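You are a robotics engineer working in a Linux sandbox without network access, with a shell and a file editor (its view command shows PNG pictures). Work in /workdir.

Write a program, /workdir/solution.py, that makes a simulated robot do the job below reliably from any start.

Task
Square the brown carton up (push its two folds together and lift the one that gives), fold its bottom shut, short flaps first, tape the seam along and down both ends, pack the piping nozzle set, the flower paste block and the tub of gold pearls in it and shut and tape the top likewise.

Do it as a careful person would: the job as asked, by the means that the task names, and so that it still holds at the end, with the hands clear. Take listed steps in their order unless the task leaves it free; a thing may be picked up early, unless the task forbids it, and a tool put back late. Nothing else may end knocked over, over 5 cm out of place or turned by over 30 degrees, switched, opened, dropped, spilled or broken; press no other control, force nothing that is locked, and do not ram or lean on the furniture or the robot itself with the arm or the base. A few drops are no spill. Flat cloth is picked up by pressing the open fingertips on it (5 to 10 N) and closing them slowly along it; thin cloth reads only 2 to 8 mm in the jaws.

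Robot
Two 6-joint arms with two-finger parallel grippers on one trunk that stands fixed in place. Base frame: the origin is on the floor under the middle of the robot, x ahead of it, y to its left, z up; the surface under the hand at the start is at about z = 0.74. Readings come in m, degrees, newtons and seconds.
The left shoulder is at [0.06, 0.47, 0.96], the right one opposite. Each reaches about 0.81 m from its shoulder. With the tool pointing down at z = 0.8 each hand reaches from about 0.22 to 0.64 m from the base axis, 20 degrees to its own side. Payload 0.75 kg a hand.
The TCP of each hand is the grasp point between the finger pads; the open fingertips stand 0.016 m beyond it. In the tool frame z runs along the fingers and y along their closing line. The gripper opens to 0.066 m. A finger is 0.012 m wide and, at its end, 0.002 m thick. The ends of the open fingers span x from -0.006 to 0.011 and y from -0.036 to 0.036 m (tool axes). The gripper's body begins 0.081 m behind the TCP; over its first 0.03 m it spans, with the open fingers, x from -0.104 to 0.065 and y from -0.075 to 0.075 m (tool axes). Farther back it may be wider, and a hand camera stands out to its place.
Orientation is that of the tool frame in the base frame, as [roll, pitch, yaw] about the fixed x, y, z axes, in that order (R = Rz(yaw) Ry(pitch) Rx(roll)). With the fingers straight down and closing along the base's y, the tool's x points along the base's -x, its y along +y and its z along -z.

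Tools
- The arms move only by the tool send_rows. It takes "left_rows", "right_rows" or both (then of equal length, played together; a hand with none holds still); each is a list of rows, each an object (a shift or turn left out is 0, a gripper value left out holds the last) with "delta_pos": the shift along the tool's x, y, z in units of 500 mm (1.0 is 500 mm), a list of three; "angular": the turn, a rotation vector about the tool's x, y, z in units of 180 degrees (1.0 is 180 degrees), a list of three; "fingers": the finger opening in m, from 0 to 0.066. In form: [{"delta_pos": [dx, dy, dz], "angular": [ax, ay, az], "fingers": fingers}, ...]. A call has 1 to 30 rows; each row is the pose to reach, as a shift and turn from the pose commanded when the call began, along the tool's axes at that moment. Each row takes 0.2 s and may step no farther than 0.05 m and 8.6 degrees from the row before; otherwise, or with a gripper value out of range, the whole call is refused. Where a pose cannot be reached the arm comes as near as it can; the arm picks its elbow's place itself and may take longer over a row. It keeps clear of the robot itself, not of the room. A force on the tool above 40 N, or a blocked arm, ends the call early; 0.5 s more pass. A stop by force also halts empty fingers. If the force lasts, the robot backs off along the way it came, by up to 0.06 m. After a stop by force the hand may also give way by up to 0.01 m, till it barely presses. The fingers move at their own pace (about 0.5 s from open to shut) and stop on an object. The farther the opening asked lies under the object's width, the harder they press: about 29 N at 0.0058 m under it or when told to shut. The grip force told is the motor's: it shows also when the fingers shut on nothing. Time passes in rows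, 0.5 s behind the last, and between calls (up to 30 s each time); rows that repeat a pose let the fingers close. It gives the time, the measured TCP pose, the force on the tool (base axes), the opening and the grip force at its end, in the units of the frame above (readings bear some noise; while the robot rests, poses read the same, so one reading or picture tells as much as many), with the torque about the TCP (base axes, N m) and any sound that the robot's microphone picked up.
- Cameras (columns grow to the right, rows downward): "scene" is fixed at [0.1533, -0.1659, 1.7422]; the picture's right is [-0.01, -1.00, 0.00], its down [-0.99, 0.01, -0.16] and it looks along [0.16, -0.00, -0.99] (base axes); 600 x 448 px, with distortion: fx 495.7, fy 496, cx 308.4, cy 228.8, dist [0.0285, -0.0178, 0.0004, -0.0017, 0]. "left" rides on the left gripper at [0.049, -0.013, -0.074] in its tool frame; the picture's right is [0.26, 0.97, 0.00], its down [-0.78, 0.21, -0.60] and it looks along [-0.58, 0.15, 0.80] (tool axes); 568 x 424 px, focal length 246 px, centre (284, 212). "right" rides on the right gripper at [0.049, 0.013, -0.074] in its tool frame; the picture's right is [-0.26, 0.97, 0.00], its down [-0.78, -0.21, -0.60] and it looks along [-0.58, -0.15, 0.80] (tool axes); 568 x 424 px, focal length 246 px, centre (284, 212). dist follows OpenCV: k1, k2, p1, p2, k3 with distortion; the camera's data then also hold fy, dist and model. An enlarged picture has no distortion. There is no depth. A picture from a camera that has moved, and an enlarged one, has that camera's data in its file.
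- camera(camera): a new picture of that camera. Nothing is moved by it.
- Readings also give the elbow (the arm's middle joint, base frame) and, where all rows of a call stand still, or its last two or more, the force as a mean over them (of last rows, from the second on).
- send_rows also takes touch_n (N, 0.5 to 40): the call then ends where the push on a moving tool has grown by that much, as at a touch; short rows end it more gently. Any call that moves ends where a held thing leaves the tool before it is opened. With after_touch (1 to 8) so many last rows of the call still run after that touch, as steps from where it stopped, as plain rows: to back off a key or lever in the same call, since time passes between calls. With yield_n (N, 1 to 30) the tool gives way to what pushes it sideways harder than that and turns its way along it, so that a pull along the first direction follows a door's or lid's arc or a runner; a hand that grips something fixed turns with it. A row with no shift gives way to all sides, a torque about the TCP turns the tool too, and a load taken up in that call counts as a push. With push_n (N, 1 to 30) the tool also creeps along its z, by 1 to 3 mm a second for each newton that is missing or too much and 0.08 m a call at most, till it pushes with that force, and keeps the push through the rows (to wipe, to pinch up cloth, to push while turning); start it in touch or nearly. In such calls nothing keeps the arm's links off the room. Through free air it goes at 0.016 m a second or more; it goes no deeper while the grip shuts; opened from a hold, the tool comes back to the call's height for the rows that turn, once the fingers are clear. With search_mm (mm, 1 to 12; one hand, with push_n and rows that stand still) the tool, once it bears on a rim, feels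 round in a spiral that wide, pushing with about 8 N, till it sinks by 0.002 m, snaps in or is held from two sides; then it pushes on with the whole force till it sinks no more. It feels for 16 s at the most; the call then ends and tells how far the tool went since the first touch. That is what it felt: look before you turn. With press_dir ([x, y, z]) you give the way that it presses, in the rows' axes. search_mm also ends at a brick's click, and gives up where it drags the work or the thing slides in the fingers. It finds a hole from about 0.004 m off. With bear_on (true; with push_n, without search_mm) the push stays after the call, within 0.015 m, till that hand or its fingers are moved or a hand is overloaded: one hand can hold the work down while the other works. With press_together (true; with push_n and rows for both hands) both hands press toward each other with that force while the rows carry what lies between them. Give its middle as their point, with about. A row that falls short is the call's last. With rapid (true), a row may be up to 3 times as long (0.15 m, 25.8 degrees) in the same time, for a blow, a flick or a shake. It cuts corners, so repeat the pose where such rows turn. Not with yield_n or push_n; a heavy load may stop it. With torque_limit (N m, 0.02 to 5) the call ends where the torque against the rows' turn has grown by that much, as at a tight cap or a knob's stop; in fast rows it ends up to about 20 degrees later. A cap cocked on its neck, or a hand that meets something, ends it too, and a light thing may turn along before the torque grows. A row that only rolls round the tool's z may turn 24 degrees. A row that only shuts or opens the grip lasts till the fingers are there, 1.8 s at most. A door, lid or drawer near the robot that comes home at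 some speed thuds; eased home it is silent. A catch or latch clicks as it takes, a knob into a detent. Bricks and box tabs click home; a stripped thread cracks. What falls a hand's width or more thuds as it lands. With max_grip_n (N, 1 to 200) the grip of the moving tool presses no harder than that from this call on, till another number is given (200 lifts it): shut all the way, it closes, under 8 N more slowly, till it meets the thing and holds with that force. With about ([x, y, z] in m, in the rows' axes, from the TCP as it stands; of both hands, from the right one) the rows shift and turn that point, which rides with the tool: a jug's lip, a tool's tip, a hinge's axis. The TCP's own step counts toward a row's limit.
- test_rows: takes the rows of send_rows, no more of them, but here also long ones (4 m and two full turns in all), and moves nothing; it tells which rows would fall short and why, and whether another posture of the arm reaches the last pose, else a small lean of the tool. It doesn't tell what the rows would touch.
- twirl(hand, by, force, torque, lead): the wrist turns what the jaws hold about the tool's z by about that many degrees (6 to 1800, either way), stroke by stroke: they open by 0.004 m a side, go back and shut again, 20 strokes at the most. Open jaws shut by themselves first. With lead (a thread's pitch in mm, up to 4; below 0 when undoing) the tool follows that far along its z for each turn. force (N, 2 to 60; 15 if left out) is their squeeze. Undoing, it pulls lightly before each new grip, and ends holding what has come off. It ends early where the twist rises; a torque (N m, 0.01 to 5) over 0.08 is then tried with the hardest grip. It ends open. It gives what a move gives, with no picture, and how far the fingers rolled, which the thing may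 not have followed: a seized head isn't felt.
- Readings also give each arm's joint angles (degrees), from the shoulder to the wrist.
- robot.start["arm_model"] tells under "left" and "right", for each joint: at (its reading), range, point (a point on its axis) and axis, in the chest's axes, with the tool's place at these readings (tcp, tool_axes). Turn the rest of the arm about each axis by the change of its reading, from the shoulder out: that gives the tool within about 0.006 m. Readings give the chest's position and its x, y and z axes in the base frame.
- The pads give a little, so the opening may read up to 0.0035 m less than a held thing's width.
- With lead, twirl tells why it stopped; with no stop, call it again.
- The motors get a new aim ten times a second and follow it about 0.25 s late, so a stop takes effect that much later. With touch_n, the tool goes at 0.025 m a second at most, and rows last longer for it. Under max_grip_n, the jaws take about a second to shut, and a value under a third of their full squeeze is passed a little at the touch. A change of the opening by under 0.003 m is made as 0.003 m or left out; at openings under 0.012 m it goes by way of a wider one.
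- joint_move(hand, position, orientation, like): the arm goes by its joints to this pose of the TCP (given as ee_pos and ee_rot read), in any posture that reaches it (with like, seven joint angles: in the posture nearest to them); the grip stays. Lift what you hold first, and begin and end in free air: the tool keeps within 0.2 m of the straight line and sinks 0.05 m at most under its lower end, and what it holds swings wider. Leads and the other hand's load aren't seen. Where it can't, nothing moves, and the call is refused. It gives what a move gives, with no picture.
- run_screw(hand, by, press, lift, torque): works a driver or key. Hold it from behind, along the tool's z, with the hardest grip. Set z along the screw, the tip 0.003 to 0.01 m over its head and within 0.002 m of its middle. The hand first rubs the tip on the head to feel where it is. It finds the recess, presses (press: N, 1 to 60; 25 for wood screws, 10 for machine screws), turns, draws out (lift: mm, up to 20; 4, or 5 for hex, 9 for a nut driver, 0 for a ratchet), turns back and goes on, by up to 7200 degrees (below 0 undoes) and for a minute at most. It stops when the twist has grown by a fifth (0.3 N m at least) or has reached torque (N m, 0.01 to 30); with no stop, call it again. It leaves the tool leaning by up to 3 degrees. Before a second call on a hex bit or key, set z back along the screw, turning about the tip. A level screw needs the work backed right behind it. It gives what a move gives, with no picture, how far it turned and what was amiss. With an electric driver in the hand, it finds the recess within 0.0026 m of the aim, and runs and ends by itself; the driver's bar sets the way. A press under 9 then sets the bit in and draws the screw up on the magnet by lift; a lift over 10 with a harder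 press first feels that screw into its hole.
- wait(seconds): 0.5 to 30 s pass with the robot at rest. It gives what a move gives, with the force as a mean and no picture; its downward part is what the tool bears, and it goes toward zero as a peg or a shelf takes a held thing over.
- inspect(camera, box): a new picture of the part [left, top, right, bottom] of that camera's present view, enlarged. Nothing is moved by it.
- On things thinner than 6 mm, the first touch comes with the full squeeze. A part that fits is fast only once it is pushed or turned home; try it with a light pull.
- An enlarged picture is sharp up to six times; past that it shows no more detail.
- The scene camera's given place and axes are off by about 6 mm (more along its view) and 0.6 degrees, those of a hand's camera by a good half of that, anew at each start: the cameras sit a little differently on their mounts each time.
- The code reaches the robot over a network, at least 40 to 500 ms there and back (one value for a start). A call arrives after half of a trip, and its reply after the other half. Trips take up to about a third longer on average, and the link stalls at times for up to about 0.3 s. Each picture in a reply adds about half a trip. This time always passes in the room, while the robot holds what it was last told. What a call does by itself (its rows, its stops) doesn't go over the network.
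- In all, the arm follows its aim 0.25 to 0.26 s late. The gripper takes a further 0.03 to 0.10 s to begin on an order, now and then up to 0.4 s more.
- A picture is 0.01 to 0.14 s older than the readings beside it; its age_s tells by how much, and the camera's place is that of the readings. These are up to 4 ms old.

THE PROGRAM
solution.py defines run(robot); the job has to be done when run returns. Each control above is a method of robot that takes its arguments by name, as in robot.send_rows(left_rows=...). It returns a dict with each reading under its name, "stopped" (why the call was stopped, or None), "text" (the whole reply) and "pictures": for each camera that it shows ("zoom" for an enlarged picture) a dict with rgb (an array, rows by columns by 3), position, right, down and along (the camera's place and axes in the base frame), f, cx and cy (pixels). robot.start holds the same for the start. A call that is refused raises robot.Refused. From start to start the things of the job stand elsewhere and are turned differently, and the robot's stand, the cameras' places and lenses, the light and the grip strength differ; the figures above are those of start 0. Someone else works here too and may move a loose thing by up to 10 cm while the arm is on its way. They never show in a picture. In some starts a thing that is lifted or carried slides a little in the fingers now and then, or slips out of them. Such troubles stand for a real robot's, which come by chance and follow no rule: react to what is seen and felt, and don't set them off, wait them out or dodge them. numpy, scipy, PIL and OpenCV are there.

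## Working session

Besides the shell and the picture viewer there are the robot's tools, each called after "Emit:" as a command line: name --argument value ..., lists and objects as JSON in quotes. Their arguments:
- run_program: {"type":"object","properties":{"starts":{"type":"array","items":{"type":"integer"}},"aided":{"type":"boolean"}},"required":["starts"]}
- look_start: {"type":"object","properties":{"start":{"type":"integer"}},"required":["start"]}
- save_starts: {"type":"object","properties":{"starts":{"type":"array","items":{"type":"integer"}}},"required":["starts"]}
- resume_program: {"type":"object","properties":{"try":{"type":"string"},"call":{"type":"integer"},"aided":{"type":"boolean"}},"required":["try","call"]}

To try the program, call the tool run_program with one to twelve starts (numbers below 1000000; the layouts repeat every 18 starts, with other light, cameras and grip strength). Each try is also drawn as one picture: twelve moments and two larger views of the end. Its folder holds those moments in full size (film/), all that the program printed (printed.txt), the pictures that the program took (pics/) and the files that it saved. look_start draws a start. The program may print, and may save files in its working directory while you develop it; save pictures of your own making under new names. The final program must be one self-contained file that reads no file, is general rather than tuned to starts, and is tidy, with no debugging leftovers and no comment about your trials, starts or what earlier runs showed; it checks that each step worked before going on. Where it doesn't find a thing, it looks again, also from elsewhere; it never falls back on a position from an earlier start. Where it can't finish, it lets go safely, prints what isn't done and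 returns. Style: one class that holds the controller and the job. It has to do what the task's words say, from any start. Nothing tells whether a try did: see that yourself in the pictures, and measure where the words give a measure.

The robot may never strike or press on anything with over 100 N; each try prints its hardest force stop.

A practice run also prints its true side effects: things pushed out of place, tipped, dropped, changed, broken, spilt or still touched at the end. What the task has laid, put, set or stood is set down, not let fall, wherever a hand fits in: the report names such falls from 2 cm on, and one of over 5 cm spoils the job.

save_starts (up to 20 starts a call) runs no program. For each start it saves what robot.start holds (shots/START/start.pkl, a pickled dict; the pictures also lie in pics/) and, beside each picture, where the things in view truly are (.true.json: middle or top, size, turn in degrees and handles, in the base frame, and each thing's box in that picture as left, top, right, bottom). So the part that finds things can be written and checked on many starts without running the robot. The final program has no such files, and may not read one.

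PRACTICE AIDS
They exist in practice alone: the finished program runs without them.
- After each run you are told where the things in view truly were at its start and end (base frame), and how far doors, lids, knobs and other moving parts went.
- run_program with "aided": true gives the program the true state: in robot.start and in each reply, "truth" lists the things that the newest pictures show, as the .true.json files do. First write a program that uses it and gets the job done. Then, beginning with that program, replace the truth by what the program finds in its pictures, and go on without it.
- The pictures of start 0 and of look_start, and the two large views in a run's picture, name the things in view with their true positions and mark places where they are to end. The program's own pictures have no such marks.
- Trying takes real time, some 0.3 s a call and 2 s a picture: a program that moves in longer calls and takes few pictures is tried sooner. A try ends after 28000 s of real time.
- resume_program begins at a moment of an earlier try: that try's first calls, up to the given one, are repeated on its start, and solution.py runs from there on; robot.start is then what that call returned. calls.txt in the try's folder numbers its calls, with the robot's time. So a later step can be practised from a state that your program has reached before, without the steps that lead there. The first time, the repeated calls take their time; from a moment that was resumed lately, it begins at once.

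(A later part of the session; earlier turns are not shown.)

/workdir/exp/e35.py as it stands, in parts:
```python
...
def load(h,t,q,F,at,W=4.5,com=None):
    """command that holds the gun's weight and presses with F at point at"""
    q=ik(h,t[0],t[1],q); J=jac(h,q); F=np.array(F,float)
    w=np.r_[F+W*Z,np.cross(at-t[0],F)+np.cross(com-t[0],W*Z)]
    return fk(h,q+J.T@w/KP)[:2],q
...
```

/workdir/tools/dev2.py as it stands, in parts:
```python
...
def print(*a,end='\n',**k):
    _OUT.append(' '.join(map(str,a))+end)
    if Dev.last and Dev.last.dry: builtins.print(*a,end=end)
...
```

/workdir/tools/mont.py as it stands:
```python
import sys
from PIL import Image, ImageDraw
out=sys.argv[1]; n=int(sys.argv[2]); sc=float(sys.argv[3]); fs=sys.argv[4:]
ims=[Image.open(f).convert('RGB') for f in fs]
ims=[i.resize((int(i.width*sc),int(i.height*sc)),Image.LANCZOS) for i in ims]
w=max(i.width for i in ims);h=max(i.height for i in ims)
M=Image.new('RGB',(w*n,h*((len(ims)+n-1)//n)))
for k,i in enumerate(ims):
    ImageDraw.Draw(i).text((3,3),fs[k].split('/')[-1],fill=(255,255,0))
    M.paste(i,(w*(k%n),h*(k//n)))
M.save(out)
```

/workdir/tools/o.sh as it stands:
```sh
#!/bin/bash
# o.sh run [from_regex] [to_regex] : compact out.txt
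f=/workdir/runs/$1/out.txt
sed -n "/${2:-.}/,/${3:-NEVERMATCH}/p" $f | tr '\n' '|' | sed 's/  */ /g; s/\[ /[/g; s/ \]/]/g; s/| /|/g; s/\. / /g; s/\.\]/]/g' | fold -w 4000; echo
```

```bash
cd /workdir; cat src/h_tape.py; cat x/all.py; cat tools/dev2.py | head -150
```

```text
    # ------------------------------------------------------------ the tape

    def take_handle(self, slant):
        """Grips the handle of the gun. Returns the hand's goal on it."""
        gun = self.hover("right", GUN, lambda place: shifted(gun_grasp(place, slant), 0.1 * Z)._replace(fingers=OPEN))
        hold = gun_grasp(gun, slant)
        self.go(right=[shifted(hold, 0.045 * Z)._replace(fingers=0.05), hold], step=0.015)
        self.grip("right", 0.0)
        self.check_handle()
        if self.home is None:
            self.home = gun
        return hold

    def check_handle(self):
        self.check_grip("right", 0.017, 0.029, "the tape gun's handle")

    def leave_handle(self, place):
        self.load["right"], self.way_down, self.places[GUN] = (0.0, ZERO), None, place
        self.grip("right", OPEN)
        self.go(right=Goal(self.want["right"].p + 0.1 * Z, self.want["right"].R))

    def drag_gun(self, to):
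        """Slides the gun over the table by its handle."""
        self.take_handle(None)
        gun = self.places[GUN]
        self.go(right=[gun_grasp(gun + k * (to - gun), None) for k in (0.25, 0.5, 0.75, 1)], step=0.012, turn=4, rest=1)
        self.check_handle()
        self.leave_handle(to)

    def ready_gun(self):
        """Sees to it that the gun lies clear of the carton's place and where the hand can lift it."""
        gun = self.places[GUN]
        to = vec(np.clip(gun[0], 0.455, 0.55), np.clip(gun[1], -0.58, -0.42), 0)
        while True:
            to[2] = bearing(outward("right", vec(*to[:2], 0))) + 22
            if leaflet_gap(self.places[LEAFLET], vec(*to[:2], GUN_LEVEL) + GUN_BODY @ spin(Z, to[2]).T) > 0.015:
                break
            to[1] -= 0.01
        if np.linalg.norm((to - gun)[:2]) > 0.015 or not -7 < gun[2] - to[2] < 20:
            self.drag_gun(to)

    def return_gun(self):
        """Leaves the gun where it was first taken."""
        for _ in range(3):
            off = self.hover("right", GUN, lambda place: shifted(gun_grasp(place, None), 0.1 * Z)._replace(fingers=OPEN)) - self.home
            if np.linalg.norm(off[:2]) < 0.015 and abs(off[2]) < 8:
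                return
            self.drag_gun(self.home)
        raise Setback("the tape gun does not get back to its place")

    def take_gun(self):
        """Lifts the gun. Returns its place and axes in the tool's."""
        self.ready_gun()
        hold, gun = self.take_handle(35), self.places[GUN]
        held = hold.R.T @ (vec(*gun[:2], GUN_LEVEL) - hold.p), hold.R.T @ spin(Z, gun[2])
        self.load["right"] = GUN_LOAD
        self.way_down = [{"right": shifted(hold, by)} for by in (0.24 * Z - 0.04 * X, 0.03 * Z, -0.004 * Z)]
        self.go(right=shifted(hold, 0.025 * Z), step=0.008, rest=2)
        self.check_handle()
        self.go(**self.way_down[0], step=0.02)
        self.check_handle()
        return held

    def gauge_gun(self, held, upright=False):
        """How the gun sits in the jaws now: by the hand's camera or, while it is upright, by the scene's."""
        p, R = self.pose("right")
        place, turn = p + R @ held[0], R @ held[1]
        if upright:
            found = fit_held(self.look("scene", place, 0.14), upright_pattern(), place, turn, vec(0.03, 0.08, 0.01, 0.003, 0.003, 0.008))
        else:
            found = fit_held(self.look("right"), held_pattern(), place, turn, vec(0.03, 0.09, 0.05, 0.007, 0.002, 0.006))
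        self.note_gun(held, (R.T @ (found[0] - p), R.T @ found[1]), found[2])
        return (R.T @ (found[0] - p), R.T @ found[1]) if found[2] > 1.5 else held

    def put_gun(self, held):
        def over(held, up):
            R = spin(Z, gun[2]) @ held[1].T
            return Goal(vec(*gun[:2], GUN_LEVEL + up) - R @ held[0], R)

        gun = self.places[GUN]
        self.go(right=shifted(over(held, 0.22), -0.04 * X), by_joints=True)
        self.go(right=over(held, 0.07), step=0.02)
        down = over(self.gauge_gun(held), 0)
        self.go(right=[shifted(down, 0.02 * Z), down, down._replace(force=-GUN_LOAD[0] * Z, at=GUN_LOAD[1])], step=0.009, rest=1)
        self.want["right"] = down
        self.leave_handle(gun)

    def hold_down(self, box, beside):
        """The left hand's press on the shut flaps: astride the seam, or beside it on the back flap."""
        if beside:
            return tip_goal(box.at(0.05, 0.056, 0.0545), axes(-Z - box.v * tand(38) - box.u * tand(20), box.u), 0.0, -14 * Z)
        return tip_goal(box.at(0.05, 0, 0.0545), axes(-Z - box.u * tand(30), box.u), OPEN, -14 * Z)

    def roller_goal(self, seat, along, up, tilt, push=0.0, press=0.0):
        """The hand's goal that has the gun's roller over the seam's line; seat: the roller's place and the gun's axes in the tool's."""
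        box = self.box
        nose, back = box.u * sind(tilt) - Z * cosd(tilt), -box.u * cosd(tilt) - Z * sind(tilt)
        R = np.column_stack([nose, back, np.cross(nose, back)]) @ seat[1].T
        return tip_goal(box.at(along, 0, up), R, None, push * box.u - press * Z, seat[0])

    def sight_roll(self, held):
        """Corrects the gun's place in the hand by where the scene's camera sees its roll, while the roller is on the flaps."""
        p, R = self.pose("right")
        place, turn = p + R @ held[0], R @ held[1]
        start = place + (self.box.centre[2] + ROLLING - (place + turn @ ROLLER)[2]) * Z
        view = self.look("scene", start, 0.12)
        seen, seen_turn, quality = fit_held(view, roll_pattern(unit((view.p - start) @ turn)), start, turn,
                                            vec(0.015, 0.015, 0.015, 0.008, 0.008, 0.012))
        off = level(seen + seen_turn @ ROLLER - place - turn @ ROLLER)
        self.note_roll(off, quality)
        return (held[0] + off @ R, held[1]) if quality > 0.8 and np.linalg.norm(off) < 0.035 else held

    def run_tape(self, held):
        """Rolls tape up the right wall, along the seam and down the left wall, and cuts it there."""
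        def spread():
            return np.clip(self.opening("right") - shut, 0, 0.003)

        def seat():
            """A push on a wall twists the handle in the jaws, and spreads them."""
            R = held[1] @ spin(Z, sense * min(4500 * spread(), 10))
            return held[0] + held[1] @ GUN_GRIP + R @ (ROLLER - GUN_GRIP), R

        def eased(full, least):
            return np.interp(spread(), (0.0008, 0.0022), (full, least))

        def roller(*where):
            return shifted(self.roller_goal(seat(), *where), aside * box.v)

        def place():
            p, R = self.pose("right")
            return np.array([box.u, box.v, Z]) @ (p + R @ seat()[0] - box.centre)

        def roll(*where, step=0.007, turn=5):
            """Steers for the seam. Returns where the roller has got to, along it and above the carton's middle."""
            nonlocal aside
            self.go(right=roller(*where), step=step, turn=turn)
            aside = np.clip(aside - 0.3 * place()[1], -0.012, 0.012)
            self.gunshow(where, box, seat())
            return place()[::2]

        def touch(along, up, tilt, way):
            self.feel(way, 0.06, right=roller(along, up, tilt))
            return place()[::2]

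        box, wall, top = self.box, HALF_LENGTH + CARD + 0.012, ROLLING
        sense, shut, aside = 0, self.opening("right"), 0.0
        self.go(right=roller(-0.14, 0.085, 24), by_joints=True, turn=6, rest=1)
        self.check_handle()
        held = self.gauge_gun(self.gauge_gun(held), upright=True)
        shut = self.opening("right")
        lean = next((tilt for tilt in (30, 26, 22, 18) if stretch("right", *roller(-wall - 0.01, 0.065, tilt)[:2]) < 0.57), 15)
        self.go(right=[roller(-wall - 0.022, 0.04, lean - 2), roller(-wall - 0.02, 0.004, lean)], step=0.015)

        sense = 1
        first = touch(-wall - 0.016, 0.004, lean, box.u)[0]
        for push in (3, 4.5, 5.5):
            along, up = roll(first, 0.004, lean, push)
        climb = [along]
        for aim in np.arange(0.018, top + 0.04, 0.008):
            along, up = roll(first, aim, lean, 5.5 if up < top - 0.03 else 3.5)
            if along > np.median(climb) + 0.011:
                break
            climb.append(along)
        else:
            raise Setback("the roller does not get over the edge")
        sense = 0
        top = touch(first + 0.028, max(up, top + 0.008), lean - 2, -Z)[1]
        along, top = roll(first + 0.03, top, lean - 3, 0, 5)
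        self.expect(top > LONG_HINGE - 0.004, "the roller slid off the edge")
        along, top = roll(along + 0.004, top, lean - 6, 2, 8)
        along, top = roll(-0.04, top, 8, 1.5, 8)
        roll(-0.04, top, 8, 0, 8)

        beside = self.hold_down(box, True)
        self.go(left=[Goal(self.want["left"].p + 0.02 * Z, self.want["left"].R), shifted(beside._replace(force=ZERO), 0.025 * Z)], step=0.02)
        self.go(left=beside, step=0.01)
        for along, tilt in ((-0.025, -12), (-0.012, -34), (0, -55)):
            top = roll(along, top, tilt, 0.5, 7.5)[1]
        held = self.sight_roll(held)
        for along in (0.025, 0.045, 0.065):
            top = roll(along, top, -55, 0.5, eased(7, 5.5))[1]
        brim = top + 0.008 + 8 * spread()                   # the same height, once the handle has twisted back
        for aim in np.r_[0.08, np.arange(0.092, 0.165, 0.006)]:
            along, up = roll(aim, top - np.clip(aim - 0.112, 0, 0.016), -55, 0, 5.5)
            if up < top - 0.013:
                break
        else:
            raise Setback("the roller does not get over the far edge")

        along, sense = roll(along, brim - 0.03, -55)[0], -1
        last = touch(along, brim - 0.03, -55, -box.u)[0]
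        roll(last, brim - 0.03, -55, -3)
        aside += 0.004
        for down in np.linspace(0.031, 0.076, 6):
            roll(last, brim - down, -55, -eased(4.5, 3))
        self.heard = ""
        for tilt in (-45, -38, -31, -24):
            roll(last, brim - down, tilt, -eased(4, 3), turn=3)
            if "snap" in self.heard:
                break
        sense = 0
        self.go(right=[roller(0.145, 0.01, -30), roller(0.15, 0.1, -25), roller(0.05, 0.15, -15), roller(-0.1, 0.15, 5)], step=0.022)
        return held

    def check_tape(self):
        """Looks at each end of the carton with a hand's camera."""
        box, bare = self.box, []
        for hand, aside, roll in (("left", 0.0, 25), ("right", -0.06, 230)):
            m = SIDE[hand]
            camera, target = box.at(0.245 * m, aside, 0.17), box.at(0.09 * m, 0, 0.045)
            R = axes(target - camera, axes(target - camera, -Z) @ heading(roll)) @ spin(Y, 17)
            self.go(**{hand: Goal(camera - R @ vec(0.049, 0, -0.074), R, OPEN)}, by_joints=True, rest=1)
            view = self.look(hand)
            seam = [box.at(m * along, 0, LONG_HINGE + CARD) for along in np.arange(0, 0.1, 0.012)]
            end = [box.at(m * (HALF_LENGTH + CARD), 0, up) for up in (0.043, 0.036, 0.029, 0.022)]
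            self.note_tape(hand, tape_contrast(view, np.array(seam), box.v), tape_contrast(view, end[0] - np.outer(np.arange(8) * 0.008, Z), box.v))
            bare.append(np.sum(tape_contrast(view, np.array(seam + end), box.v) < 0.08))
        self.view_carton(*HANDS)
        self.expect(max(bare) < 2, "the tape does not cover the seam and both ends")

    def lift_off(self):
        """Takes the left hand off the shut flaps."""
        if self.want["left"].force.any():
            p, R = self.pose("left")
            self.go(left=[Goal(p + 0.03 * Z, R), Goal(p + 0.08 * Z + 0.04 * self.box.u, R)])
        self.view_carton(*HANDS)

    def tape_seam(self):
        pressing = self.opening("left") > OPEN / 2 and self.want["left"].force.any()
        if not (pressing and self.view_carton("right").near(self.spot("taping"), 0.05, 20)):
            self.lift_off()
            if not self.box.near(self.spot("taping"), 0.03, 12):
                self.carry(self.spot("taping"))
                self.view_carton(*HANDS)
            self.press_shut()
            self.view_carton("right")
        self.put_gun(self.run_tape(self.take_gun()))
        self.lift_off()
        self.check_tape()

    def seal(self):
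        """Shuts the carton's upper end and tapes it."""
        self.attempt(self.shut, tries=4)
        self.mark("shut")
        self.attempt(self.tape_seam, hands=["right"])
def run(robot):
    b=Dev(robot,STATE); b.job(); b.rest(*HANDS)

import pickle, sys
np.set_printoptions(precision=4,suppress=True,linewidth=220)
def mm(a): return np.round(np.asarray(a)*1e3).astype(int)
import builtins
_OUT=[]
def print(*a,end='\n',**k):
    _OUT.append(' '.join(map(str,a))+end)
    if Dev.last and Dev.last.dry: builtins.print(*a,end=end)
class Dev(CartonJob):
    last=None
    def __init__(s,robot,state=None):
        Dev.last=s
        s.truth={}; s.seen=[]; s.n=0; s.log=[]; s.dry=robot.__class__.__name__=='F'
        super().__init__(robot)
        if state: s.__dict__.update({k:v for k,v in state.items() if k not in('dry',)}); s.want={h:Goal(*g) for h,g in s.want.items()}; s.revive()
        s.eat(robot.start)
    def revive(s):
        for k,v in list(s.__dict__.items()):
            if isinstance(v,dict) and '__nt' in v: s.__dict__[k]=globals()[v['__nt']](*v['v'])
    def eat(s,r):
        for t in r.get('truth',[]) or []: s.truth[t['name'].replace('brown carton ','')]=t
        if r.get('pictures'): s.seen=[t['name'].replace('brown carton ','') for t in r.get('truth',[]) or []]
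    def call(s,name,**kw):
        r=super().call(name,**kw); s.n+=1; s.eat(r)
        if 'left_ee_pos' in r and name not in('camera','inspect'):
            s.log.append((s.n,name,dict(s.sent),{k:v for k,v in r.items() if k not in('pictures','text','truth')},{h:tuple(g) for h,g in s.want.items()},{h:d.copy() for h,d in s.drag.items()}))
            if name=='joint_move' and s.n>2: print('tie',kw['hand'][0],end=' ')
            extra=[l for l in r['text'].split('\n') if l and not l.startswith(('stops so far','stopped','clock','left_','right_','chest','left joints allow','right joints allow'))]
            if extra: print('!'+' '.join(extra).replace('heard: ','')[:110],end=' ')
            if r['stopped']: print('  STOP',s.n,r['stopped'][11:70])
        elif name in('camera','inspect'): s.log.append((s.n,name,kw,r.get('truth'),{k:v for k,v in s.now.items() if k not in('pictures','text','truth')}))
        return r
    def mark(s,name):
        name='%d%s'%(s.stage,name)
        d={k:({'__nt':type(v).__name__,'v':tuple(v)} if hasattr(v,'_fields') else v) for k,v in s.__dict__.items() if k not in('robot','now','log','scene')}; d['scene']={'__nt':'View','v':tuple(s.scene._replace(rgb=np.zeros(s.scene.rgb.shape[:2]+(0,),np.uint8)))}; d['want']={h:tuple(g) for h,g in s.want.items()}
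        pickle.dump(d,open(f'state_{name}.pkl','wb')); print('MARK',name,s.n,'t%.0f'%s.now['clock']); s.dump()
    def dump(s): pickle.dump(s.log,open('log.pkl','wb')); open('out.txt','w').write(''.join(_OUT))
    def rep(s,*hs):
        for h in hs:
            p,R=s.pose(h); g=s.want[h]
            print(f"{s.n} {h[0].upper()} p{mm(p)} e{mm(p-g.p)} a{np.round(np.degrees(R@turn_between(g.R,R)))} F{np.round(s.now[h+'_contact_force']).astype(int)} o{s.opening(h)*1e3:.1f} q{np.round(np.degrees(s.joints(h))).astype(int)}")
    def note(s,what,*hs):
        if s.verbose: print(s.n,what,*[f"{h[0].upper()}e{mm(s.pose(h)[0]-s.want[h].p)}o{s.opening(h)*1e3:.0f}" for h in hs])
    verbose=True; gunshots=((5.5,0),(2,8),(0.5,7)); stage=0; walls=[cycle((0,1,0,0,1,0)).__next__]
    def show(s,w,span):
        if s.dry or not s.truth: return
        s.pic(); t=s.truth.get('brown carton',{'centre':[0,0,0]}); print(s.n,w,'sh',s.shear(),'t',t.get('tilt'),'y',t.get('yaw'),'c',mm(t['centre']),s.flapstr(),'d',mm(span-np.linalg.norm(s.tip('left')-s.tip('right'))) if span else '',*[f"{h[0].upper()}e{mm(s.pose(h)[0]-s.want[h].p)}" for h in HANDS])
    def trace(s,angle,r,d,lead):
        if s.verbose: print(f'{angle:.0f}/r{r*1e3:.0f}/d{d*1e3:.0f}/l{np.linalg.norm(lead)*1e3:.0f}',end=' ')
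    def tcarton(s,guess):
        C,u,a,w,th=s.boxf(); u=unit(level(u)); return Carton(C,u*np.sign(u@guess.u),guess.flaps,th)
    def side_look(s):
        s.view_carton(*HANDS)
        for k,v in enumerate(s.sights(s.box.centre,0.22,HANDS)):
            if not s.dry and k: b,q=fit_carton(v,s.box); print(s.n,'side',mm(b.centre-s.box.centre),'%.1f'%wrap(bearing(b.u)-bearing(s.box.u)),'%.2f'%q)
    def find_carton(s,guess,hands=()):
        if s.dry: return guess
        b=CartonJob.find_carton(s,guess,hands)
        try: t=s.tcarton(guess); print(s.n,'box',mm(b.centre[:2]),'g%.0f'%(bearing(b.u)-90),'err',mm(b.centre-t.centre),'%.1f'%wrap(bearing(b.u)-bearing(t.u)),'sh%.0f/%.0f'%(b.shear,t.shear),np.round(b.flaps).astype(int),'s%.2f'%s.share,s.flapstr())
        except Exception as e: print(s.n,'box',mm(b.centre[:2]),'no truth')
        return b
    def find_tube(s,guess):
        if s.dry: return np.r_[guess[:3],87 if s.squared else 2]
        x=CartonJob.find_tube(s,guess)
        try: e=np.round((x-np.r_[s.tflat(),s.shear()])*[1e3,1e3,1,1])
        except Exception: e='?'
        print(s.n,'tube',np.round(x*[1e3,1e3,1,1]),'err',e,'s%.2f'%s.share); return x
    squared=False
    def square(s,l): CartonJob.square(s,l); s.squared=True
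    def slide_flat(s,f,t): CartonJob.slide_flat(s,f,t); s.slid=t
    def find_flat(s): return (s.slid,None) if s.dry else CartonJob.find_flat(s)
    def calibrate(s):
        if s.dry: return s.tflat()
        f=CartonJob.calibrate(s)
        try: print(s.n,'cal',np.round((f-s.tflat())*[1e3,1e3,1]))
        except Exception: pass
        return f
    def tplace(s,n):
        t=s.truth[{GUN:'red tape gun',LEAFLET:'carton leaflet'}.get(n,n)]; c=vec(*t['centre'])
        c=c+{GUN:spin(Z,t['yaw'])@vec(.0365,.0105,0),LEAFLET:-0.0965*heading(t['yaw']+90)}.get(n,ZERO); return np.r_[c[:2],t['yaw']]
    def seek(s,n,closely=False):
        if s.dry: s.places[n]=s.tplace(n)
        else: CartonJob.seek(s,n,closely)
    def sight_roll(s,held): return held if s.dry else CartonJob.sight_roll(s,held)
    def note_roll(s,off,q): print(s.n,'roll',mm([off@s.box.u,off@s.box.v]),'%.1f'%q,end=' ')
    def hover(s,h,n,above):
        if not s.dry: return CartonJob.hover(s,h,n,above)
        s.go(**{h:above(s.places[n])},by_joints=True); return s.places[n]
    def confirm(s,*a):
        if not s.dry: CartonJob.confirm(s,*a)
    def gauge_gun(s,held,upright=False): return held if s.dry else CartonJob.gauge_gun(s,held,upright)
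    def note_found(s,w,n,p,q):
        try: e=p-s.tplace(n); e[2]=0 if n==TUB else wrap(e[2],180); e=np.round(e*[1e3,1e3,1]).astype(int)
        except Exception: e='?'
        print(s.n,w,n[:4],e,'%.1f'%q)
    def note_confirm(s,d,a,b): print(s.n,'conf',np.round(d*[1e3,1e3,1]).astype(int),'%.2f %.2f'%(a,b))
    def note_tape(s,h,a,b): print(s.n,'tape',h[0],np.round(np.nan_to_num(a,nan=-.1)*10).astype(int),np.round(np.nan_to_num(b,nan=-.1)*10).astype(int))
    def note_glide(s,a,b): print('%.1f/%.1f'%(a*1e3,b*1e3),end=' ')
    def feel(s,way,reach,**g):
        if s.dry: s.go(**{h:shifted(x,0.012*way) for h,x in g.items()}); return {h:0.012 for h in g}
        r=CartonJob.feel(s,way,reach,**g); print(s.n,'felt',*[mm(x) for x in r.values()],end=' '); return r
    def note_span(s,d): print(s.n,'span',mm(d))
    def note_gun(s,a,b,q): print(s.n,'held',np.round(np.degrees(turn_between(a[1],b[1]))),mm(a[1].T@(b[0]+b[1]@ROLLER-a[0]-a[1]@ROLLER)),'%.1f'%q)
    def tgunpose(s,R0):
        t=s.truth['red tape gun']; c=vec(*t['centre']); h=vec(*t['handles'][0])
        def res(w):
            Rg=Rotation.from_rotvec(w).as_matrix()@R0; x=Rg[:,0]; a=np.radians(t['yaw'])
            return np.r_[(c+Rg@vec(-0.094,-0.017,0)-h)/0.0005,(np.degrees(np.arccos(Rg[2,2]))-t['tilt'])/0.4,(x[0]*np.sin(a)-x[1]*np.cos(a))/0.008,w/0.08]
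        w=least_squares(res,np.zeros(3)).x; Rg=Rotation.from_rotvec(w).as_matrix()@R0; return c+Rg@vec(.0365,.0105,0),Rg,w
    gk=None
    def gunshow(s,w,box,seat):
        if s.dry: return
        w=tuple(w)+(0,0)[len(w)-3:]; p,R=s.pose('right'); M=np.array([box.u,box.v,Z]); rd=mm(M@(p+R@seat[0]-box.centre)); key=(round(w[2]),round(w[3],1),w[4])
        if key!=s.gk or key[0]==-55 and key[1]<0: print('\n',s.n,'T%d/%g/%g'%key,end=' ')
        print('%d,%d>%d,%d,%d'%(*mm(w[:2]),*rd)+('o%.1f'%(s.opening('right')*1e3) if key[1] else ''),end=' ')
        new=key!=s.gk; s.gk=key
        if not s.truth or not (new and key[1:] in s.gunshots or key[0]==-55 and key[1]<0 and s.walls[0]()): return
        s.pic(); s.pic('right') if 'red tape gun' not in s.seen else 0; c,Rg,w=s.tgunpose(R@seat[1])
        try: t=s.tcarton(box); tc=mm(M@(t.centre-box.centre)),round(wrap(bearing(t.u)-bearing(box.u)))
        except Exception: t,tc=box,''
        print('TRUE',mm(np.array([t.u,t.v,Z])@(c+Rg@ROLLER-t.centre)),'th%.0f'%np.degrees(np.arctan2(Rg[:,0]@box.u,-Rg[2,0])),'dw',np.round(np.degrees(Rg.T@w)).astype(int),'box',*tc,end=' ')
    def flapstr(s):
        return ' '.join(''.join(w[0] for w in k.split()[:2]).upper()+'%.0f'%s.truth[k]['now'] for k in sorted(s.seen) if 'flap' in k and abs(s.truth[k]['now'])>2.5)
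    def opening(s,h):
        o=CartonJob.opening(s,h); f=s.want[h].force
        return 0.0218+(0.0022 if f@s.box.u<-4 else 0.0012 if f@s.box.u>4 else 0) if s.dry and h=='right' and s.load[h][0]>3 else o
    def expect(s,*a):
        if not s.dry: CartonJob.expect(s,*a)
    def pose(s,h):
        if not(getattr(s,'dry',0) and hasattr(s,'want') and 'trim' in s.__dict__): return CartonJob.pose(s,h)
        g=s.want[h]
        if h=='right' and s.load[h][0]>3:
            M=np.array([s.box.u,s.box.v,Z]); x=M@(g.p+g.R@g.at-s.box.centre); d=vec(.1205,.087,.0665)-np.abs(x)
            if d.min()>0 and x[2]>-0.03: k=0 if d[0]<d[2] else 2; return g.p+M[k]*np.sign(x[k])*d[k],g.R
        return g.p,g.R
    def tflat(s):
        if s.dry and 'brown carton' not in s.truth:
            t=s.truth['inside']; u=heading(t['yaw']+180); return np.r_[(vec(*t['top'])+0.045*np.cross(u,Z))[:2],bearing(u)]
        t=s.truth['brown carton']; return np.r_[t['centre'][:2],wrap(t['yaw']+180)]
    def shear(s):
        T=s.truth; return next((T[k]['now'] if k!='back wall' else 180-T[k]['now'] for k in('left wall','right wall','back wall') if k in s.seen),-1)
    def pic(s,cam='scene',box=None):
        if box is None: return s.call('camera',camera=cam)['pictures'][cam]
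        return s.call('inspect',camera=cam,box=[int(b) for b in box])['pictures']['zoom']
    def zoom(s,p,half=0.2):
        if not hasattr(s,'cam0'): s.cam0={k:v for k,v in (s.robot.start.get('pictures',{}).get('scene') or s.pic()).items() if k!='rgb'}
        c=s.cam0; d=np.array(p)-c['position']; z=d@c['along']; u=c['f']*(d@c['right'])/z+c['cx']; v=c['f']*(d@c['down'])/z+c['cy']; w=c['f']*half/z
        return s.pic('scene',[max(0,u-w*4/3),max(0,v-w),min(599,u+w*4/3),min(447,v+w)])
    def tr(s,items=False):
```

```bash
cd /workdir; head -20 runs/062_start31/calls.txt | cut -c1-300; head -20 runs/062_start31/out.txt | cut -c1-300; python3 - <<'E'
import pickle
L=pickle.load(open('runs/062_start31/log.pkl','rb'))
for e in L[:6]:
    if e[1] not in('camera','inspect'):
        r=e[3]; print(e[0],e[1],r['left_ee_pos'],r['left_ee_rot'],r['left_joint angles'],r['stopped'])
s=pickle.load(open('shots/13/start.pkl','rb')); print(s['left_ee_pos'],s['left_ee_rot'],s['left_joint angles'])
for i in range(18):
    s=pickle.load(open(f'shots/{i}/start.pkl','rb')); print(i,s['left_ee_pos'],s['left_joint angles'],s['right_ee_pos'],s['right_joint angles'])
E
```

```text
1 2.3 s joint_move
2 4.7 s joint_move
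3 4.9 s camera
4 5.4 s inspect
5 6.5 s send_rows
6 8.1 s send_rows
7 9.2 s send_rows
8 10.2 s send_rows
9 11.3 s send_rows
10 11.5 s camera
11 12.1 s inspect
12 13.2 s send_rows
13 14.7 s send_rows
14 15.8 s send_rows
15 16.8 s send_rows
16 17.9 s send_rows
17 18.1 s camera
18 18.7 s inspect
calibrate: the flat carton is not seen
calibrate: the flat carton is not seen
calibrate: the flat carton is not seen
FAIL Setback('the flat carton is not seen') ['calibrate:1116', 'find_flat:2041', 'find_flat:1111', 'expect:2098', 'expect:1006']
1 joint_move [0.271, 0.4994, 1.0783] [-179.9, -0.7, -180.0] [-7.9, -27.0, 0.0, 112.5, 0.0, 95.3, -7.9] None
2 joint_move [0.2704, 0.4991, 1.0774] [-179.9, -0.8, 180.0] [-7.9, -27.1, 0.0, 112.7, 0.0, 95.3, -7.9] None
5 send_rows [0.2695, 0.4991, 1.0768] [-179.9, -0.9, 180.0] [-7.9, -27.2, 0.0, 112.9, 0.0, 95.3, -7.9] None
6 send_rows [0.2677, 0.4987, 1.0761] [-179.9, -0.9, 180.0] [-7.9, -27.6, 0.0, 113.3, 0.0, 95.2, -7.9] None
[0.2857, 0.04, 1.0406] [179.1, -0.5, 179.7] [62.3, 27.7, 0.0, 54.1, 0.0, 99.2, 62.0]
0 [0.3489, 0.0477, 0.9609] [55.7, 33.5, 0.0, 59.6, -0.1, 87.8, 55.5] [0.3648, -0.2029, 1.0324] [41.2, 9.6, 0.0, 83.1, 0.0, 88.2, 40.9]
1 [0.3287, 0.1282, 1.0161] [51.8, 15.7, 0.0, 77.5, 0.1, 87.7, 51.5] [0.3235, -0.1408, 1.0064] [51.4, 13.3, 0.0, 82.9, 0.0, 84.8, 51.1]
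2 [0.3458, 0.0708, 1.0141] [54.4, 28.4, 0.0, 58.2, 0.0, 94.5, 54.2] [0.3979, -0.2443, 1.006] [33.7, 10.2, 0.0, 87.2, 0.0, 83.4, 33.5]
3 [0.3416, 0.0883, 1.0405] [53.6, 24.7, 0.0, 59.1, 0.0, 97.2, 53.4] [0.3453, -0.2356, 1.0721] [39.5, 2.5, 0.0, 84.6, 0.0, 93.8, 39.4]
4 [0.2697, 0.1042, 1.072] [60.2, 13.2, 0.0, 70.4, 0.0, 97.3, 59.9] [0.3946, -0.1342, 0.9617] [45.1, 25.0, 0.0, 73.7, 0.0, 82.2, 44.9]
5 [0.4208, 0.2466, 1.0088] [31.8, 13.7, 0.0, 81.8, -0.1, 85.4, 31.6] [0.2807, -0.0678, 1.0727] [61.2, 22.0, 0.0, 57.2, 0.0, 101.8, 60.9]
6 [0.2792, 0.074, 1.0772] [61.0, 20.7, 0.0, 58.3, 0.0, 102.0, 60.8] [0.3701, -0.1907, 0.9997] [42.0, 12.5, 0.0, 85.2, 0.1, 83.1, 41.7]
7 [0.3472, 0.0548, 0.9613] [55.3, 31.8, 0.0, 62.5, 0.2, 86.6, 54.8] [0.4079, -0.2848, 0.9909] [28.0, 8.4, 0.0, 92.6, 0.1, 79.9, 27.7]
8 [0.3071, 0.1758, 1.0598] [50.0, 5.4, 0.0, 83.4, 0.0, 92.1, 49.9] [0.3952, -0.4697, 1.035] [0.1, -3.8, 0.0, 99.3, -0.1, 85.4, 0.1]
9 [0.3466, 0.0626, 0.9933] [54.9, 30.0, 0.0, 59.3, 0.0, 91.7, 54.6] [0.3995, -0.3478, 1.0008] [19.7, 1.7, 0.0, 99.4, 0.1, 79.6, 19.5]
10 [0.3945, 0.2601, 1.0385] [32.1, 7.5, 0.0, 84.7, 0.0, 88.7, 32.0] [0.3507, -0.0368, 1.0139] [56.2, 37.6, 0.0, 42.3, 0.0, 101.2, 55.9]
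11 [0.3429, 0.081, 1.0153] [54.0, 25.9, 0.0, 62.0, 0.1, 93.1, 53.7] [0.3702, -0.1925, 1.0038] [41.9, 12.2, 0.0, 84.9, 0.0, 83.8, 41.7]
12 [0.3921, 0.275, 1.0147] [30.5, 6.0, 0.0, 91.3, -0.1, 83.6, 30.3] [0.2866, -0.0356, 1.0428] [62.4, 28.9, 0.0, 51.8, 0.1, 100.2, 62.2]
13 [0.2857, 0.04, 1.0406] [62.3, 27.7, 0.0, 54.1, 0.0, 99.2, 62.0] [0.3773, -0.3032, 1.0922] [27.8, 0.7, 0.0, 83.0, -0.1, 97.2, 27.7]
14 [0.337, 0.1045, 1.0314] [52.8, 20.7, 0.0, 67.0, 0.0, 93.2, 52.5] [0.3444, -0.2363, 1.0393] [39.4, 2.2, 0.0, 91.3, 0.0, 87.2, 39.2]
15 [0.3876, 0.2917, 1.0295] [28.6, 3.3, 0.0, 91.8, 0.0, 85.7, 28.4] [0.3399, -0.0931, 1.0103] [53.4, 23.2, 0.0, 67.3, 0.0, 90.5, 53.1]
16 [0.3137, 0.1633, 1.0604] [50.4, 8.2, 0.0, 79.6, 0.0, 93.1, 50.2] [0.2747, -0.0881, 1.0787] [60.7, 17.1, 0.0, 63.5, 0.0, 100.3, 60.4]
17 [0.3427, 0.0835, 1.0095] [53.8, 25.2, 0.0, 64.1, 0.0, 91.5, 53.7] [0.3947, -0.4697, 1.003] [0.1, -3.0, 0.0, 104.5, -0.1, 79.3, 0.1]
```

```bash
cd /workdir; sed -n 150,220p tools/dev2.py; cat tools/lg2.py; ls runs/062_start1/ runs/062_start1/film runs/062_start1/pics | head -80
```

```text
    def tr(s,items=False):
        o=[]
        for k in s.seen:
            t=s.truth[k]
            if 'now' in t and (abs(t['now'])<0.5 or k in('back wall','right wall') and 'left wall' in s.seen): continue
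            if 'now' in t: o.append(''.join(w[0] for w in k.split()).upper().rstrip('F')+f"={t['now']:.0f}" if 'flap' in k else f"{k[0].upper()}W={t['now']:.0f}")
            elif k in('brown carton','red tape gun') or items and k in ITEMN: o.append(f"{k[-3:]}{mm(t['centre'])}y{t['yaw']:.0f}t{t['tilt']:.0f}")
        print('   T',' '.join(sorted(o)))
    def boxf(s):
        T={k:s.truth[k] for k in s.seen}
        a=-unit(sum(vec(*T[k]['axis']) for k in T if k.endswith('wall')))
        u=unit(sum(g*vec(*T[k]['axis']) for k,g in(('front bottom flap',1),('back bottom flap',-1),('front top flap',-1),('back top flap',1)) if k in T))
        u=unit(u-a*(u@a)); w=np.cross(a,u)
        th=T['left wall']['now'] if 'left wall' in T else T['right wall']['now'] if 'right wall' in T else 180-T['back wall']['now']
        return vec(*T['brown carton']['centre'])+0.00175*w+0.075*(-cosd(th)*u+sind(th)*w),u,a,w,th
    def tbox(s,guess):
        s.pic(); s.tr()
        if s.dry: return guess
        C,u=s.boxf()[:2]; u=unit(level(u)); return Carton(C,u*np.sign(u@guess.u))
    def job(s,first=None,last=99):
        for k,(what,step) in enumerate(s.steps()):
            if k<(s.stage if first is None else first) or k>last: continue
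            s.stage=k; step(); s.stage=k+1; s.mark('')
ITEMN=('piping nozzle set','flower paste block','tub of gold pearls')
def U(g): return heading(g+90)
exec(open('/workdir/tools/env2.py').read())
run,a,b=sys.argv[1],int(sys.argv[2]),int(sys.argv[3]); hs=[h for h in HANDS if len(sys.argv)<5 or h[0] in sys.argv[4]]
st=sorted(glob.glob(f'/workdir/runs/{run}/state_*.pkl')); E=pickle.load(open(st[0],'rb'))['errors'] if st else {h:np.zeros(12) for h in HANDS}
for l in loadlog(run):
    if a<=l[0]<=b and l[1] not in('camera','inspect'):
        o=''
        for h in hs:
            q=np.radians(np.delete(l[3][h+'_joint angles'],2))+E[h][:6]; p,R=forward(h,q)[:2]; g=l[4][h]
            o+=f" | p{mm(p)} e{mm(p-g[0])} a{np.round(np.degrees(R@turn_between(g[1],R))).astype(int)} F{np.round(l[3][h+'_contact_force']).astype(int)} o{l[3][h+'_opening']*1e3:.1f} g{l[3][h+'_finger_force']:.0f} q{np.round(np.degrees(q)).astype(int)}"
        print(l[0],'t%.0f'%l[3]['clock'],o,(l[3]['stopped'] or '')[:40])
runs/062_start1/:
calls.txt
film
film.png
log.pkl
out.txt
pics
printed.txt
solution.py
state_1.pkl
state_1tube.pkl

runs/062_start1/film:
00_0s.png
01_26s.png
02_50s.png
03_74s.png
04_82s.png
05_108s.png
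06_129s.png
07_162s.png
08_190s.png
09_241s.png
10_275s.png
11_313s.png

runs/062_start1/pics:
000_left.json
000_left.png
000_right.json
000_right.png
000_scene.json
000_scene.png
003_scene.json
003_scene.png
004_zoom.json
004_zoom.png
007_left.json
007_left.png
011_left.json
011_left.png
014_left.json
014_left.png
017_left.json
017_left.png
022_right.json
022_right.png
026_right.json
026_right.png
029_right.json
029_right.png
032_right.json
032_right.png
035_zoom.json
035_zoom.png
036_scene.json
036_scene.png
037_scene.json
037_scene.png
038_zoom.json
038_zoom.png
039_scene.json
039_scene.png
040_zoom.json
040_zoom.png
041_scene.json
041_scene.png
042_zoom.json
042_zoom.png
043_scene.json
043_scene.png
044_zoom.json
044_zoom.png
048_left.json
048_left.png
062_left.json
062_left.png
077_left.json
077_left.png
092_right.json
```

```bash
cd /workdir; python3 - <<'E'
import pickle
L=pickle.load(open('runs/062_start31/log.pkl','rb'))
for e in L[:12]:
    if e[1] not in('camera','inspect'):
        r=e[3]; print(e[0],e[1],r['right_ee_pos'],r['right_ee_rot'],r['right_joint angles'],r['stopped'])
E
ls runs/062_start31/pics; python3 tools/mont.py /tmp/m.png 3 0.8 runs/062_start31/pics/000_scene.png runs/062_start31/pics/003_scene.png runs/062_start31/pics/004_zoom.png; python3 tools/lg2.py 062_start1 108 125; tools/o.sh 062_start1 | sed -n 14,40p | cut -c1-260
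```

```text
1 joint_move [0.3532, -0.3016, 1.0762] [-179.5, -0.7, -179.9] [29.9, -3.4, 0.0, 91.0, -0.1, 93.4, 29.7] None
2 joint_move [0.2226, -0.6211, 1.1172] [179.9, -0.8, 141.7] [-43.0, -24.4, 0.0, 103.0, 0.1, 102.2, -4.7] None
5 send_rows [0.2221, -0.6211, 1.117] [179.8, -0.9, 141.7] [-43.1, -24.4, 0.0, 103.1, 0.1, 102.2, -4.8] None
6 send_rows [0.2216, -0.6214, 1.1167] [179.8, -0.9, 141.7] [-43.2, -24.4, 0.0, 103.1, 0.1, 102.2, -5.0] None
7 send_rows [0.2208, -0.6224, 1.1548] [179.8, -1.1, 141.7] [-43.6, -22.4, 0.0, 94.0, 0.1, 109.5, -5.3] None
8 send_rows [0.2209, -0.6227, 1.1555] [179.8, -1.1, 141.7] [-43.6, -22.3, 0.0, 93.9, 0.1, 109.6, -5.3] None
9 send_rows [0.2187, -0.6202, 1.12] [180.0, 0.0, 141.2] [-43.4, -25.4, 0.0, 103.2, 0.0, 102.2, -4.7] None
12 send_rows [0.218, -0.6194, 1.1197] [180.0, 0.0, 141.2] [-43.4, -25.6, 0.0, 103.5, 0.0, 102.2, -4.7] None
000_left.json
000_left.png
000_right.json
000_right.png
000_scene.json
000_scene.png
003_scene.json
003_scene.png
004_zoom.json
004_zoom.png
011_scene.json
011_scene.png
012_zoom.json
012_zoom.png
019_scene.json
019_scene.png
020_zoom.json
020_zoom.png
108 t210  | p[346  82 750] e[1 0 0] a[1 0 0] F[0 0 0] o0.0 g17 q[ 41  38 111  88  31 -40] | p[ 332 -270  774] e[ 0 -1  0] a[0 0 0] F[-4 -2  2] o66.0 g0 q[ 30  19 129  25  27  10] 
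109 t211  | p[345  82 750] e[0 0 0] a[1 0 0] F[0 0 1] o0.0 g17 q[ 42  38 111  88  31 -40] | p[ 332 -265  772] e[-1 -2 -1] a[0 0 0] F[-4 -3  2] o66.0 g0 q[ 31  20 129  25  27  11] 
110 t212  | p[346  82 751] e[ 1 -1  1] a[ 1 -1  0] F[ 0 -1  0] o0.0 g17 q[ 42  38 111  88  30 -40] | p[ 333 -259  773] e[ 0 -1 -1] a[0 0 0] F[-4 -4  2] o66.0 g0 q[ 31  20 128  25  27  12] 
111 t213  | p[345  79 752] e[ 0 -3  3] a[ 0 -1  0] F[2 3 0] o0.0 g17 q[ 42  38 111  89  31 -41] | p[ 330 -260  772] e[-2  2 -2] a[0 1 0] F[ 4 -1 -5] o66.0 g0 q[ 31  20 128  25  27  11] 
112 t217  | p[343  78 754] e[-3 -4  4] a[-1  0 -1] F[ 0  8 -2] o0.0 g17 q[ 42  38 111  88  32 -40] | p[ 336 -236  852] e[2 2 1] a[ 1 -1  0] F[ 0 -6 -3] o66.0 g0 q[ 35   9 123  17  40  25] 
114 t221  | p[361  92 753] e[16 10  3] a[ 0 -1  1] F[ 2 14 -2] o0.0 g18 q[ 39  38 111  88  31 -41] | p[347 -89 916] e[ 8 -4 11] a[ 1 -1 -2] F[ -6 -15  18] o66.0 g1 q[50 20 92  9 57 49] 
115 t222  | p[364  98 751] e[19 16  1] a[ 0 -1  1] F[ 2 13 -3] o0.0 g17 q[ 38  38 111  88  31 -42] | p[349 -83 914] e[10 -3 16] a[ 1 -1 -2] F[ -7 -12  23] o66.0 g0 q[50 21 91  9 56 50] 
116 t225  | p[348 197 909] e[-1 -1  0] a[0 0 0] F[ 5 -2 -3] o0.0 g17 q[ 25   7 123  57  47 -16] | p[347 -73 913] e[ 7  6 15] a[ 2 -2  0] F[ 4  1 16] o64.4 g0 q[51 21 91  9 55 49] 
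117 t228  | p[348 197 910] e[-1 -1  0] a[0 0 0] F[ 5 -2 -3] o0.0 g17 q[ 25   7 123  57  47 -16] | p[350 -11 874] e[ 8 -4 17] a[ 1 -1 -1] F[ -7 -15  26] o66.0 g0 q[55 34 76  8 57 55] 
118 t240  | p[346 198 910] e[-3  0  1] a[0 1 0] F[ 2 -2 -2] o0.0 g17 q[ 25   7 123  57  48 -16] | p[350  -9 874] e[ 8 -2 17] a[ 1 -1 -1] F[ -5 -10  24] o66.0 g0 q[55 35 76  8 57 55] 
119 t244  | p[346 198 911] e[-3  0  1] a[0 0 0] F[ 2 -1 -2] o0.0 g16 q[ 25   7 123  57  48 -16] | p[ 335 -169  981] e[-1  0 -1] a[0 0 0] F[ 1  0 -3] o66.0 g0 q[ 43   5 100  10  66  41] 
120 t249  | p[ 270  501 1081] e[0 1 1] a[0 0 0] F[ 0  0 -3] o0.0 g16 q[ -9 -28 113   0  95  -8] | p[ 220 -620 1119] e[ 0  0 -1] a[0 0 0] F[ 4 -4  2] o66.0 g0 q[-43 -25 103   0 102  -4] 
124 t252  | p[ 270  501 1082] e[0 0 1] a[0 0 0] F[ 0  0 -2] o0.0 g17 q[ -9 -28 112   0  95  -8] | p[ 220 -619 1119] e[ 0  0 -1] a[0 0 0] F[ 3 -3  2] o66.0 g0 q[-43 -25 103   0 102  -4] 
125 t253  | p[ 269  501 1084] e[-1  0  1] a[0 0 0] F[ 2  1 -2] o66.0 g0 q[ -9 -28 112   0  95  -9] | p[ 219 -619 1118] e[-1  1 -1] a[0 0 0] F[ 3 -2  3] o66.0 g0 q[-43 -25 104   0 102  -4] /workdir/tools/lg2.py:3: DeprecationWarning: Pickle, copy, and deepcopy support will be removed from itertools in Python 3.14.
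  st=sorted(glob.glob(f'/workdir/runs/{run}/state_*.pkl')); E=pickle.load(open(st[0],'rb'))['errors'] if st else {h:np.zeros(12) for h in HANDS}
```

View /tmp/m.png

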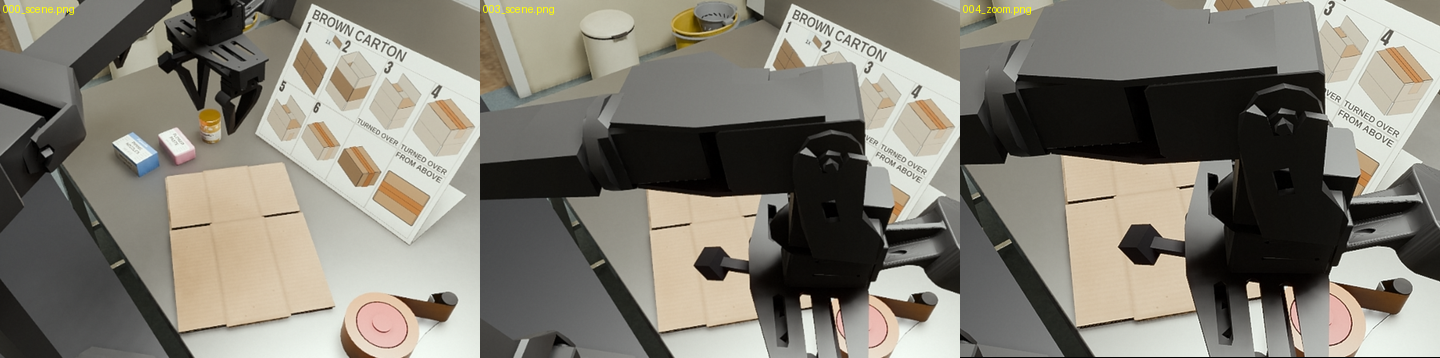

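```bash
cd /workdir; cat runs/062_start31/pics/000_scene.json; echo; for d in runs/062_start* runs/06[01]_start*; do python3 -c "
import json,sys
j=json.load(open('$d/pics/000_scene.json')); print('$d',{k:j[k] for k in j if k in('position','along','right','f','fx')})" 2>/dev/null; done; python3 - <<'E'
import pickle
for i in range(18):
    s=pickle.load(open(f'/workdir/shots/{i}/start.pkl','rb')); c=s['pictures']['scene']; print(i,c['position'],c['along'].round(2) if hasattr(c['along'],'round') else c['along'],c['f'],c['rgb'].shape)
E
```

```text
{"position": [0.0921, -0.7256, 1.4501], "right": [0.8029, -0.5962, 0.0], "down": [-0.4248, -0.5721, -0.7017], "along": [0.4183, 0.5633, -0.7125], "f": 603.0, "cx": 308.4, "cy": 228.8, "fy": 603.4, "dist": [0.0285, -0.0178, 0.0004, -0.0017, 0], "model": "radial", "age_s": 0.114}
runs/062_start1 {'position': [-0.0811, -0.2026, 2.0547], 'right': [0.1733, -0.9849, 0.0], 'along': [0.3462, 0.0609, -0.9362], 'f': 603.0}
runs/062_start14 {'position': [0.1675, 0.0176, 1.7096], 'right': [-0.4642, -0.8857, 0.0], 'along': [0.2498, -0.1309, -0.9594], 'f': 493.7}
runs/062_start17 {'position': [0.1462, -0.324, 1.6929], 'right': [0.7488, -0.6628, 0.0], 'along': [0.2116, 0.239, -0.9477], 'f': 603.0}
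runs/062_start18 {'position': [0.023, -0.1357, 1.7115], 'right': [0.0652, -0.9979, 0.0], 'along': [0.2999, 0.0196, -0.9538], 'f': 566.2}
runs/062_start2 {'position': [-0.2226, 0.6691, 2.1166], 'right': [-0.7889, -0.6145, 0.0], 'along': [0.3811, -0.4892, -0.7845], 'f': 603.0}
runs/062_start21 {'position': [0.2118, -0.0961, 1.7166], 'right': [0.0866, -0.9962, 0.0], 'along': [0.2074, 0.018, -0.9781], 'f': 445.1}
runs/062_start25 {'position': [-0.0361, 0.043, 2.2302], 'right': [0.1421, -0.9898, 0.0], 'along': [0.3187, 0.0458, -0.9468], 'f': 597.9}
runs/062_start26 {'position': [0.0579, -0.1603, 1.7803], 'right': [0.0221, -0.9998, 0.0], 'along': [0.2707, 0.006, -0.9627], 'f': 495.9}
runs/062_start28 {'position': [0.1836, 0.1161, 1.7228], 'right': [-0.2762, -0.9611, 0.0], 'along': [0.1943, -0.0558, -0.9794], 'f': 449.6}
runs/062_start31 {'position': [0.0921, -0.7256, 1.4501], 'right': [0.8029, -0.5962, 0.0], 'along': [0.4183, 0.5633, -0.7125], 'f': 603.0}
runs/062_start4 {'position': [0.1758, -0.154, 1.7139], 'right': [0.3671, -0.9302, 0.0], 'along': [0.2066, 0.0815, -0.975], 'f': 517.0}
runs/062_start5 {'position': [0.1079, 0.2458, 1.6925], 'right': [-0.8728, -0.488, 0.0], 'along': [0.1924, -0.3441, -0.919], 'f': 508.7}
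runs/061_start1 {'position': [-0.0811, -0.2026, 2.0547], 'right': [0.1733, -0.9849, 0.0], 'along': [0.3462, 0.0609, -0.9362], 'f': 603.0}
runs/061_start11 {'position': [0.1449, -0.2405, 1.7098], 'right': [0.4527, -0.8917, 0.0], 'along': [0.2078, 0.1055, -0.9725], 'f': 558.6}
runs/061_start12 {'position': [-0.1319, 0.1016, 2.0204], 'right': [-0.2322, -0.9727, 0.0], 'along': [0.3843, -0.0917, -0.9186], 'f': 603.0}
runs/061_start14 {'position': [0.1675, 0.0176, 1.7096], 'right': [-0.4642, -0.8857, 0.0], 'along': [0.2498, -0.1309, -0.9594], 'f': 493.7}
runs/061_start15 {'position': [0.1628, 0.1123, 1.7013], 'right': [-0.1156, -0.9933, 0.0], 'along': [0.2762, -0.0322, -0.9606], 'f': 549.3}
runs/061_start16 {'position': [0.0577, 0.0873, 2.0133], 'right': [-0.3665, -0.9304, 0.0], 'along': [0.2833, -0.1116, -0.9525], 'f': 603.0}
runs/061_start17 {'position': [0.1462, -0.324, 1.6929], 'right': [0.7488, -0.6628, 0.0], 'along': [0.2116, 0.239, -0.9477], 'f': 603.0}
runs/061_start2 {'position': [-0.2226, 0.6691, 2.1166], 'right': [-0.7889, -0.6145, 0.0], 'along': [0.3811, -0.4892, -0.7845], 'f': 603.0}
runs/061_start4 {'position': [0.1758, -0.154, 1.7139], 'right': [0.3671, -0.9302, 0.0], 'along': [0.2066, 0.0815, -0.975], 'f': 517.0}
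runs/061_start5 {'position': [0.1079, 0.2458, 1.6925], 'right': [-0.8728, -0.488, 0.0], 'along': [0.1924, -0.3441, -0.919], 'f': 508.7}
runs/061_start6 {'position': [0.1039, -0.086, 2.0445], 'right': [-0.096, -0.9954, 0.0], 'along': [0.2813, -0.0271, -0.9592], 'f': 603.0}
runs/061_start9 {'position': [0.1951, -0.142, 1.7517], 'right': [-0.1265, -0.992, 0.0], 'along': [0.1975, -0.0252, -0.98], 'f': 537.8}
0 [ 0.1533 -0.1659  1.7422] [ 0.16 -0.   -0.99] 495.7 (448, 600, 3)
1 [-0.0811 -0.2026  2.0547] [ 0.35  0.06 -0.94] 603.0 (448, 600, 3)
2 [-0.2226  0.6691  2.1166] [ 0.38 -0.49 -0.78] 603.0 (448, 600, 3)
3 [ 0.0572 -0.1237  1.671 ] [ 0.37  0.01 -0.93] 567.8 (448, 600, 3)
4 [ 0.1758 -0.154   1.7139] [ 0.21  0.08 -0.98] 517.0 (448, 600, 3)
5 [0.1079 0.2458 1.6925] [ 0.19 -0.34 -0.92] 508.7 (448, 600, 3)
6 [ 0.1039 -0.086   2.0445] [ 0.28 -0.03 -0.96] 603.0 (448, 600, 3)
7 [ 0.0991 -0.1742  2.0235] [ 0.32 -0.01 -0.95] 603.0 (448, 600, 3)
8 [ 0.0602 -0.2887  1.7254] [ 0.31  0.13 -0.94] 585.4 (448, 600, 3)
9 [ 0.1951 -0.142   1.7517] [ 0.2  -0.03 -0.98] 537.8 (448, 600, 3)
10 [0.109  0.0684 1.709 ] [ 0.27 -0.03 -0.96] 498.1 (448, 600, 3)
11 [ 0.1449 -0.2405  1.7098] [ 0.21  0.11 -0.97] 558.6 (448, 600, 3)
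12 [-0.1319  0.1016  2.0204] [ 0.38 -0.09 -0.92] 603.0 (448, 600, 3)
13 [ 0.1694 -0.2202  1.6933] [ 0.27  0.02 -0.96] 595.0 (448, 600, 3)
14 [0.1675 0.0176 1.7096] [ 0.25 -0.13 -0.96] 493.7 (448, 600, 3)
15 [0.1628 0.1123 1.7013] [ 0.28 -0.03 -0.96] 549.3 (448, 600, 3)
16 [0.0577 0.0873 2.0133] [ 0.28 -0.11 -0.95] 603.0 (448, 600, 3)
17 [ 0.1462 -0.324   1.6929] [ 0.21  0.24 -0.95] 603.0 (448, 600, 3)
```

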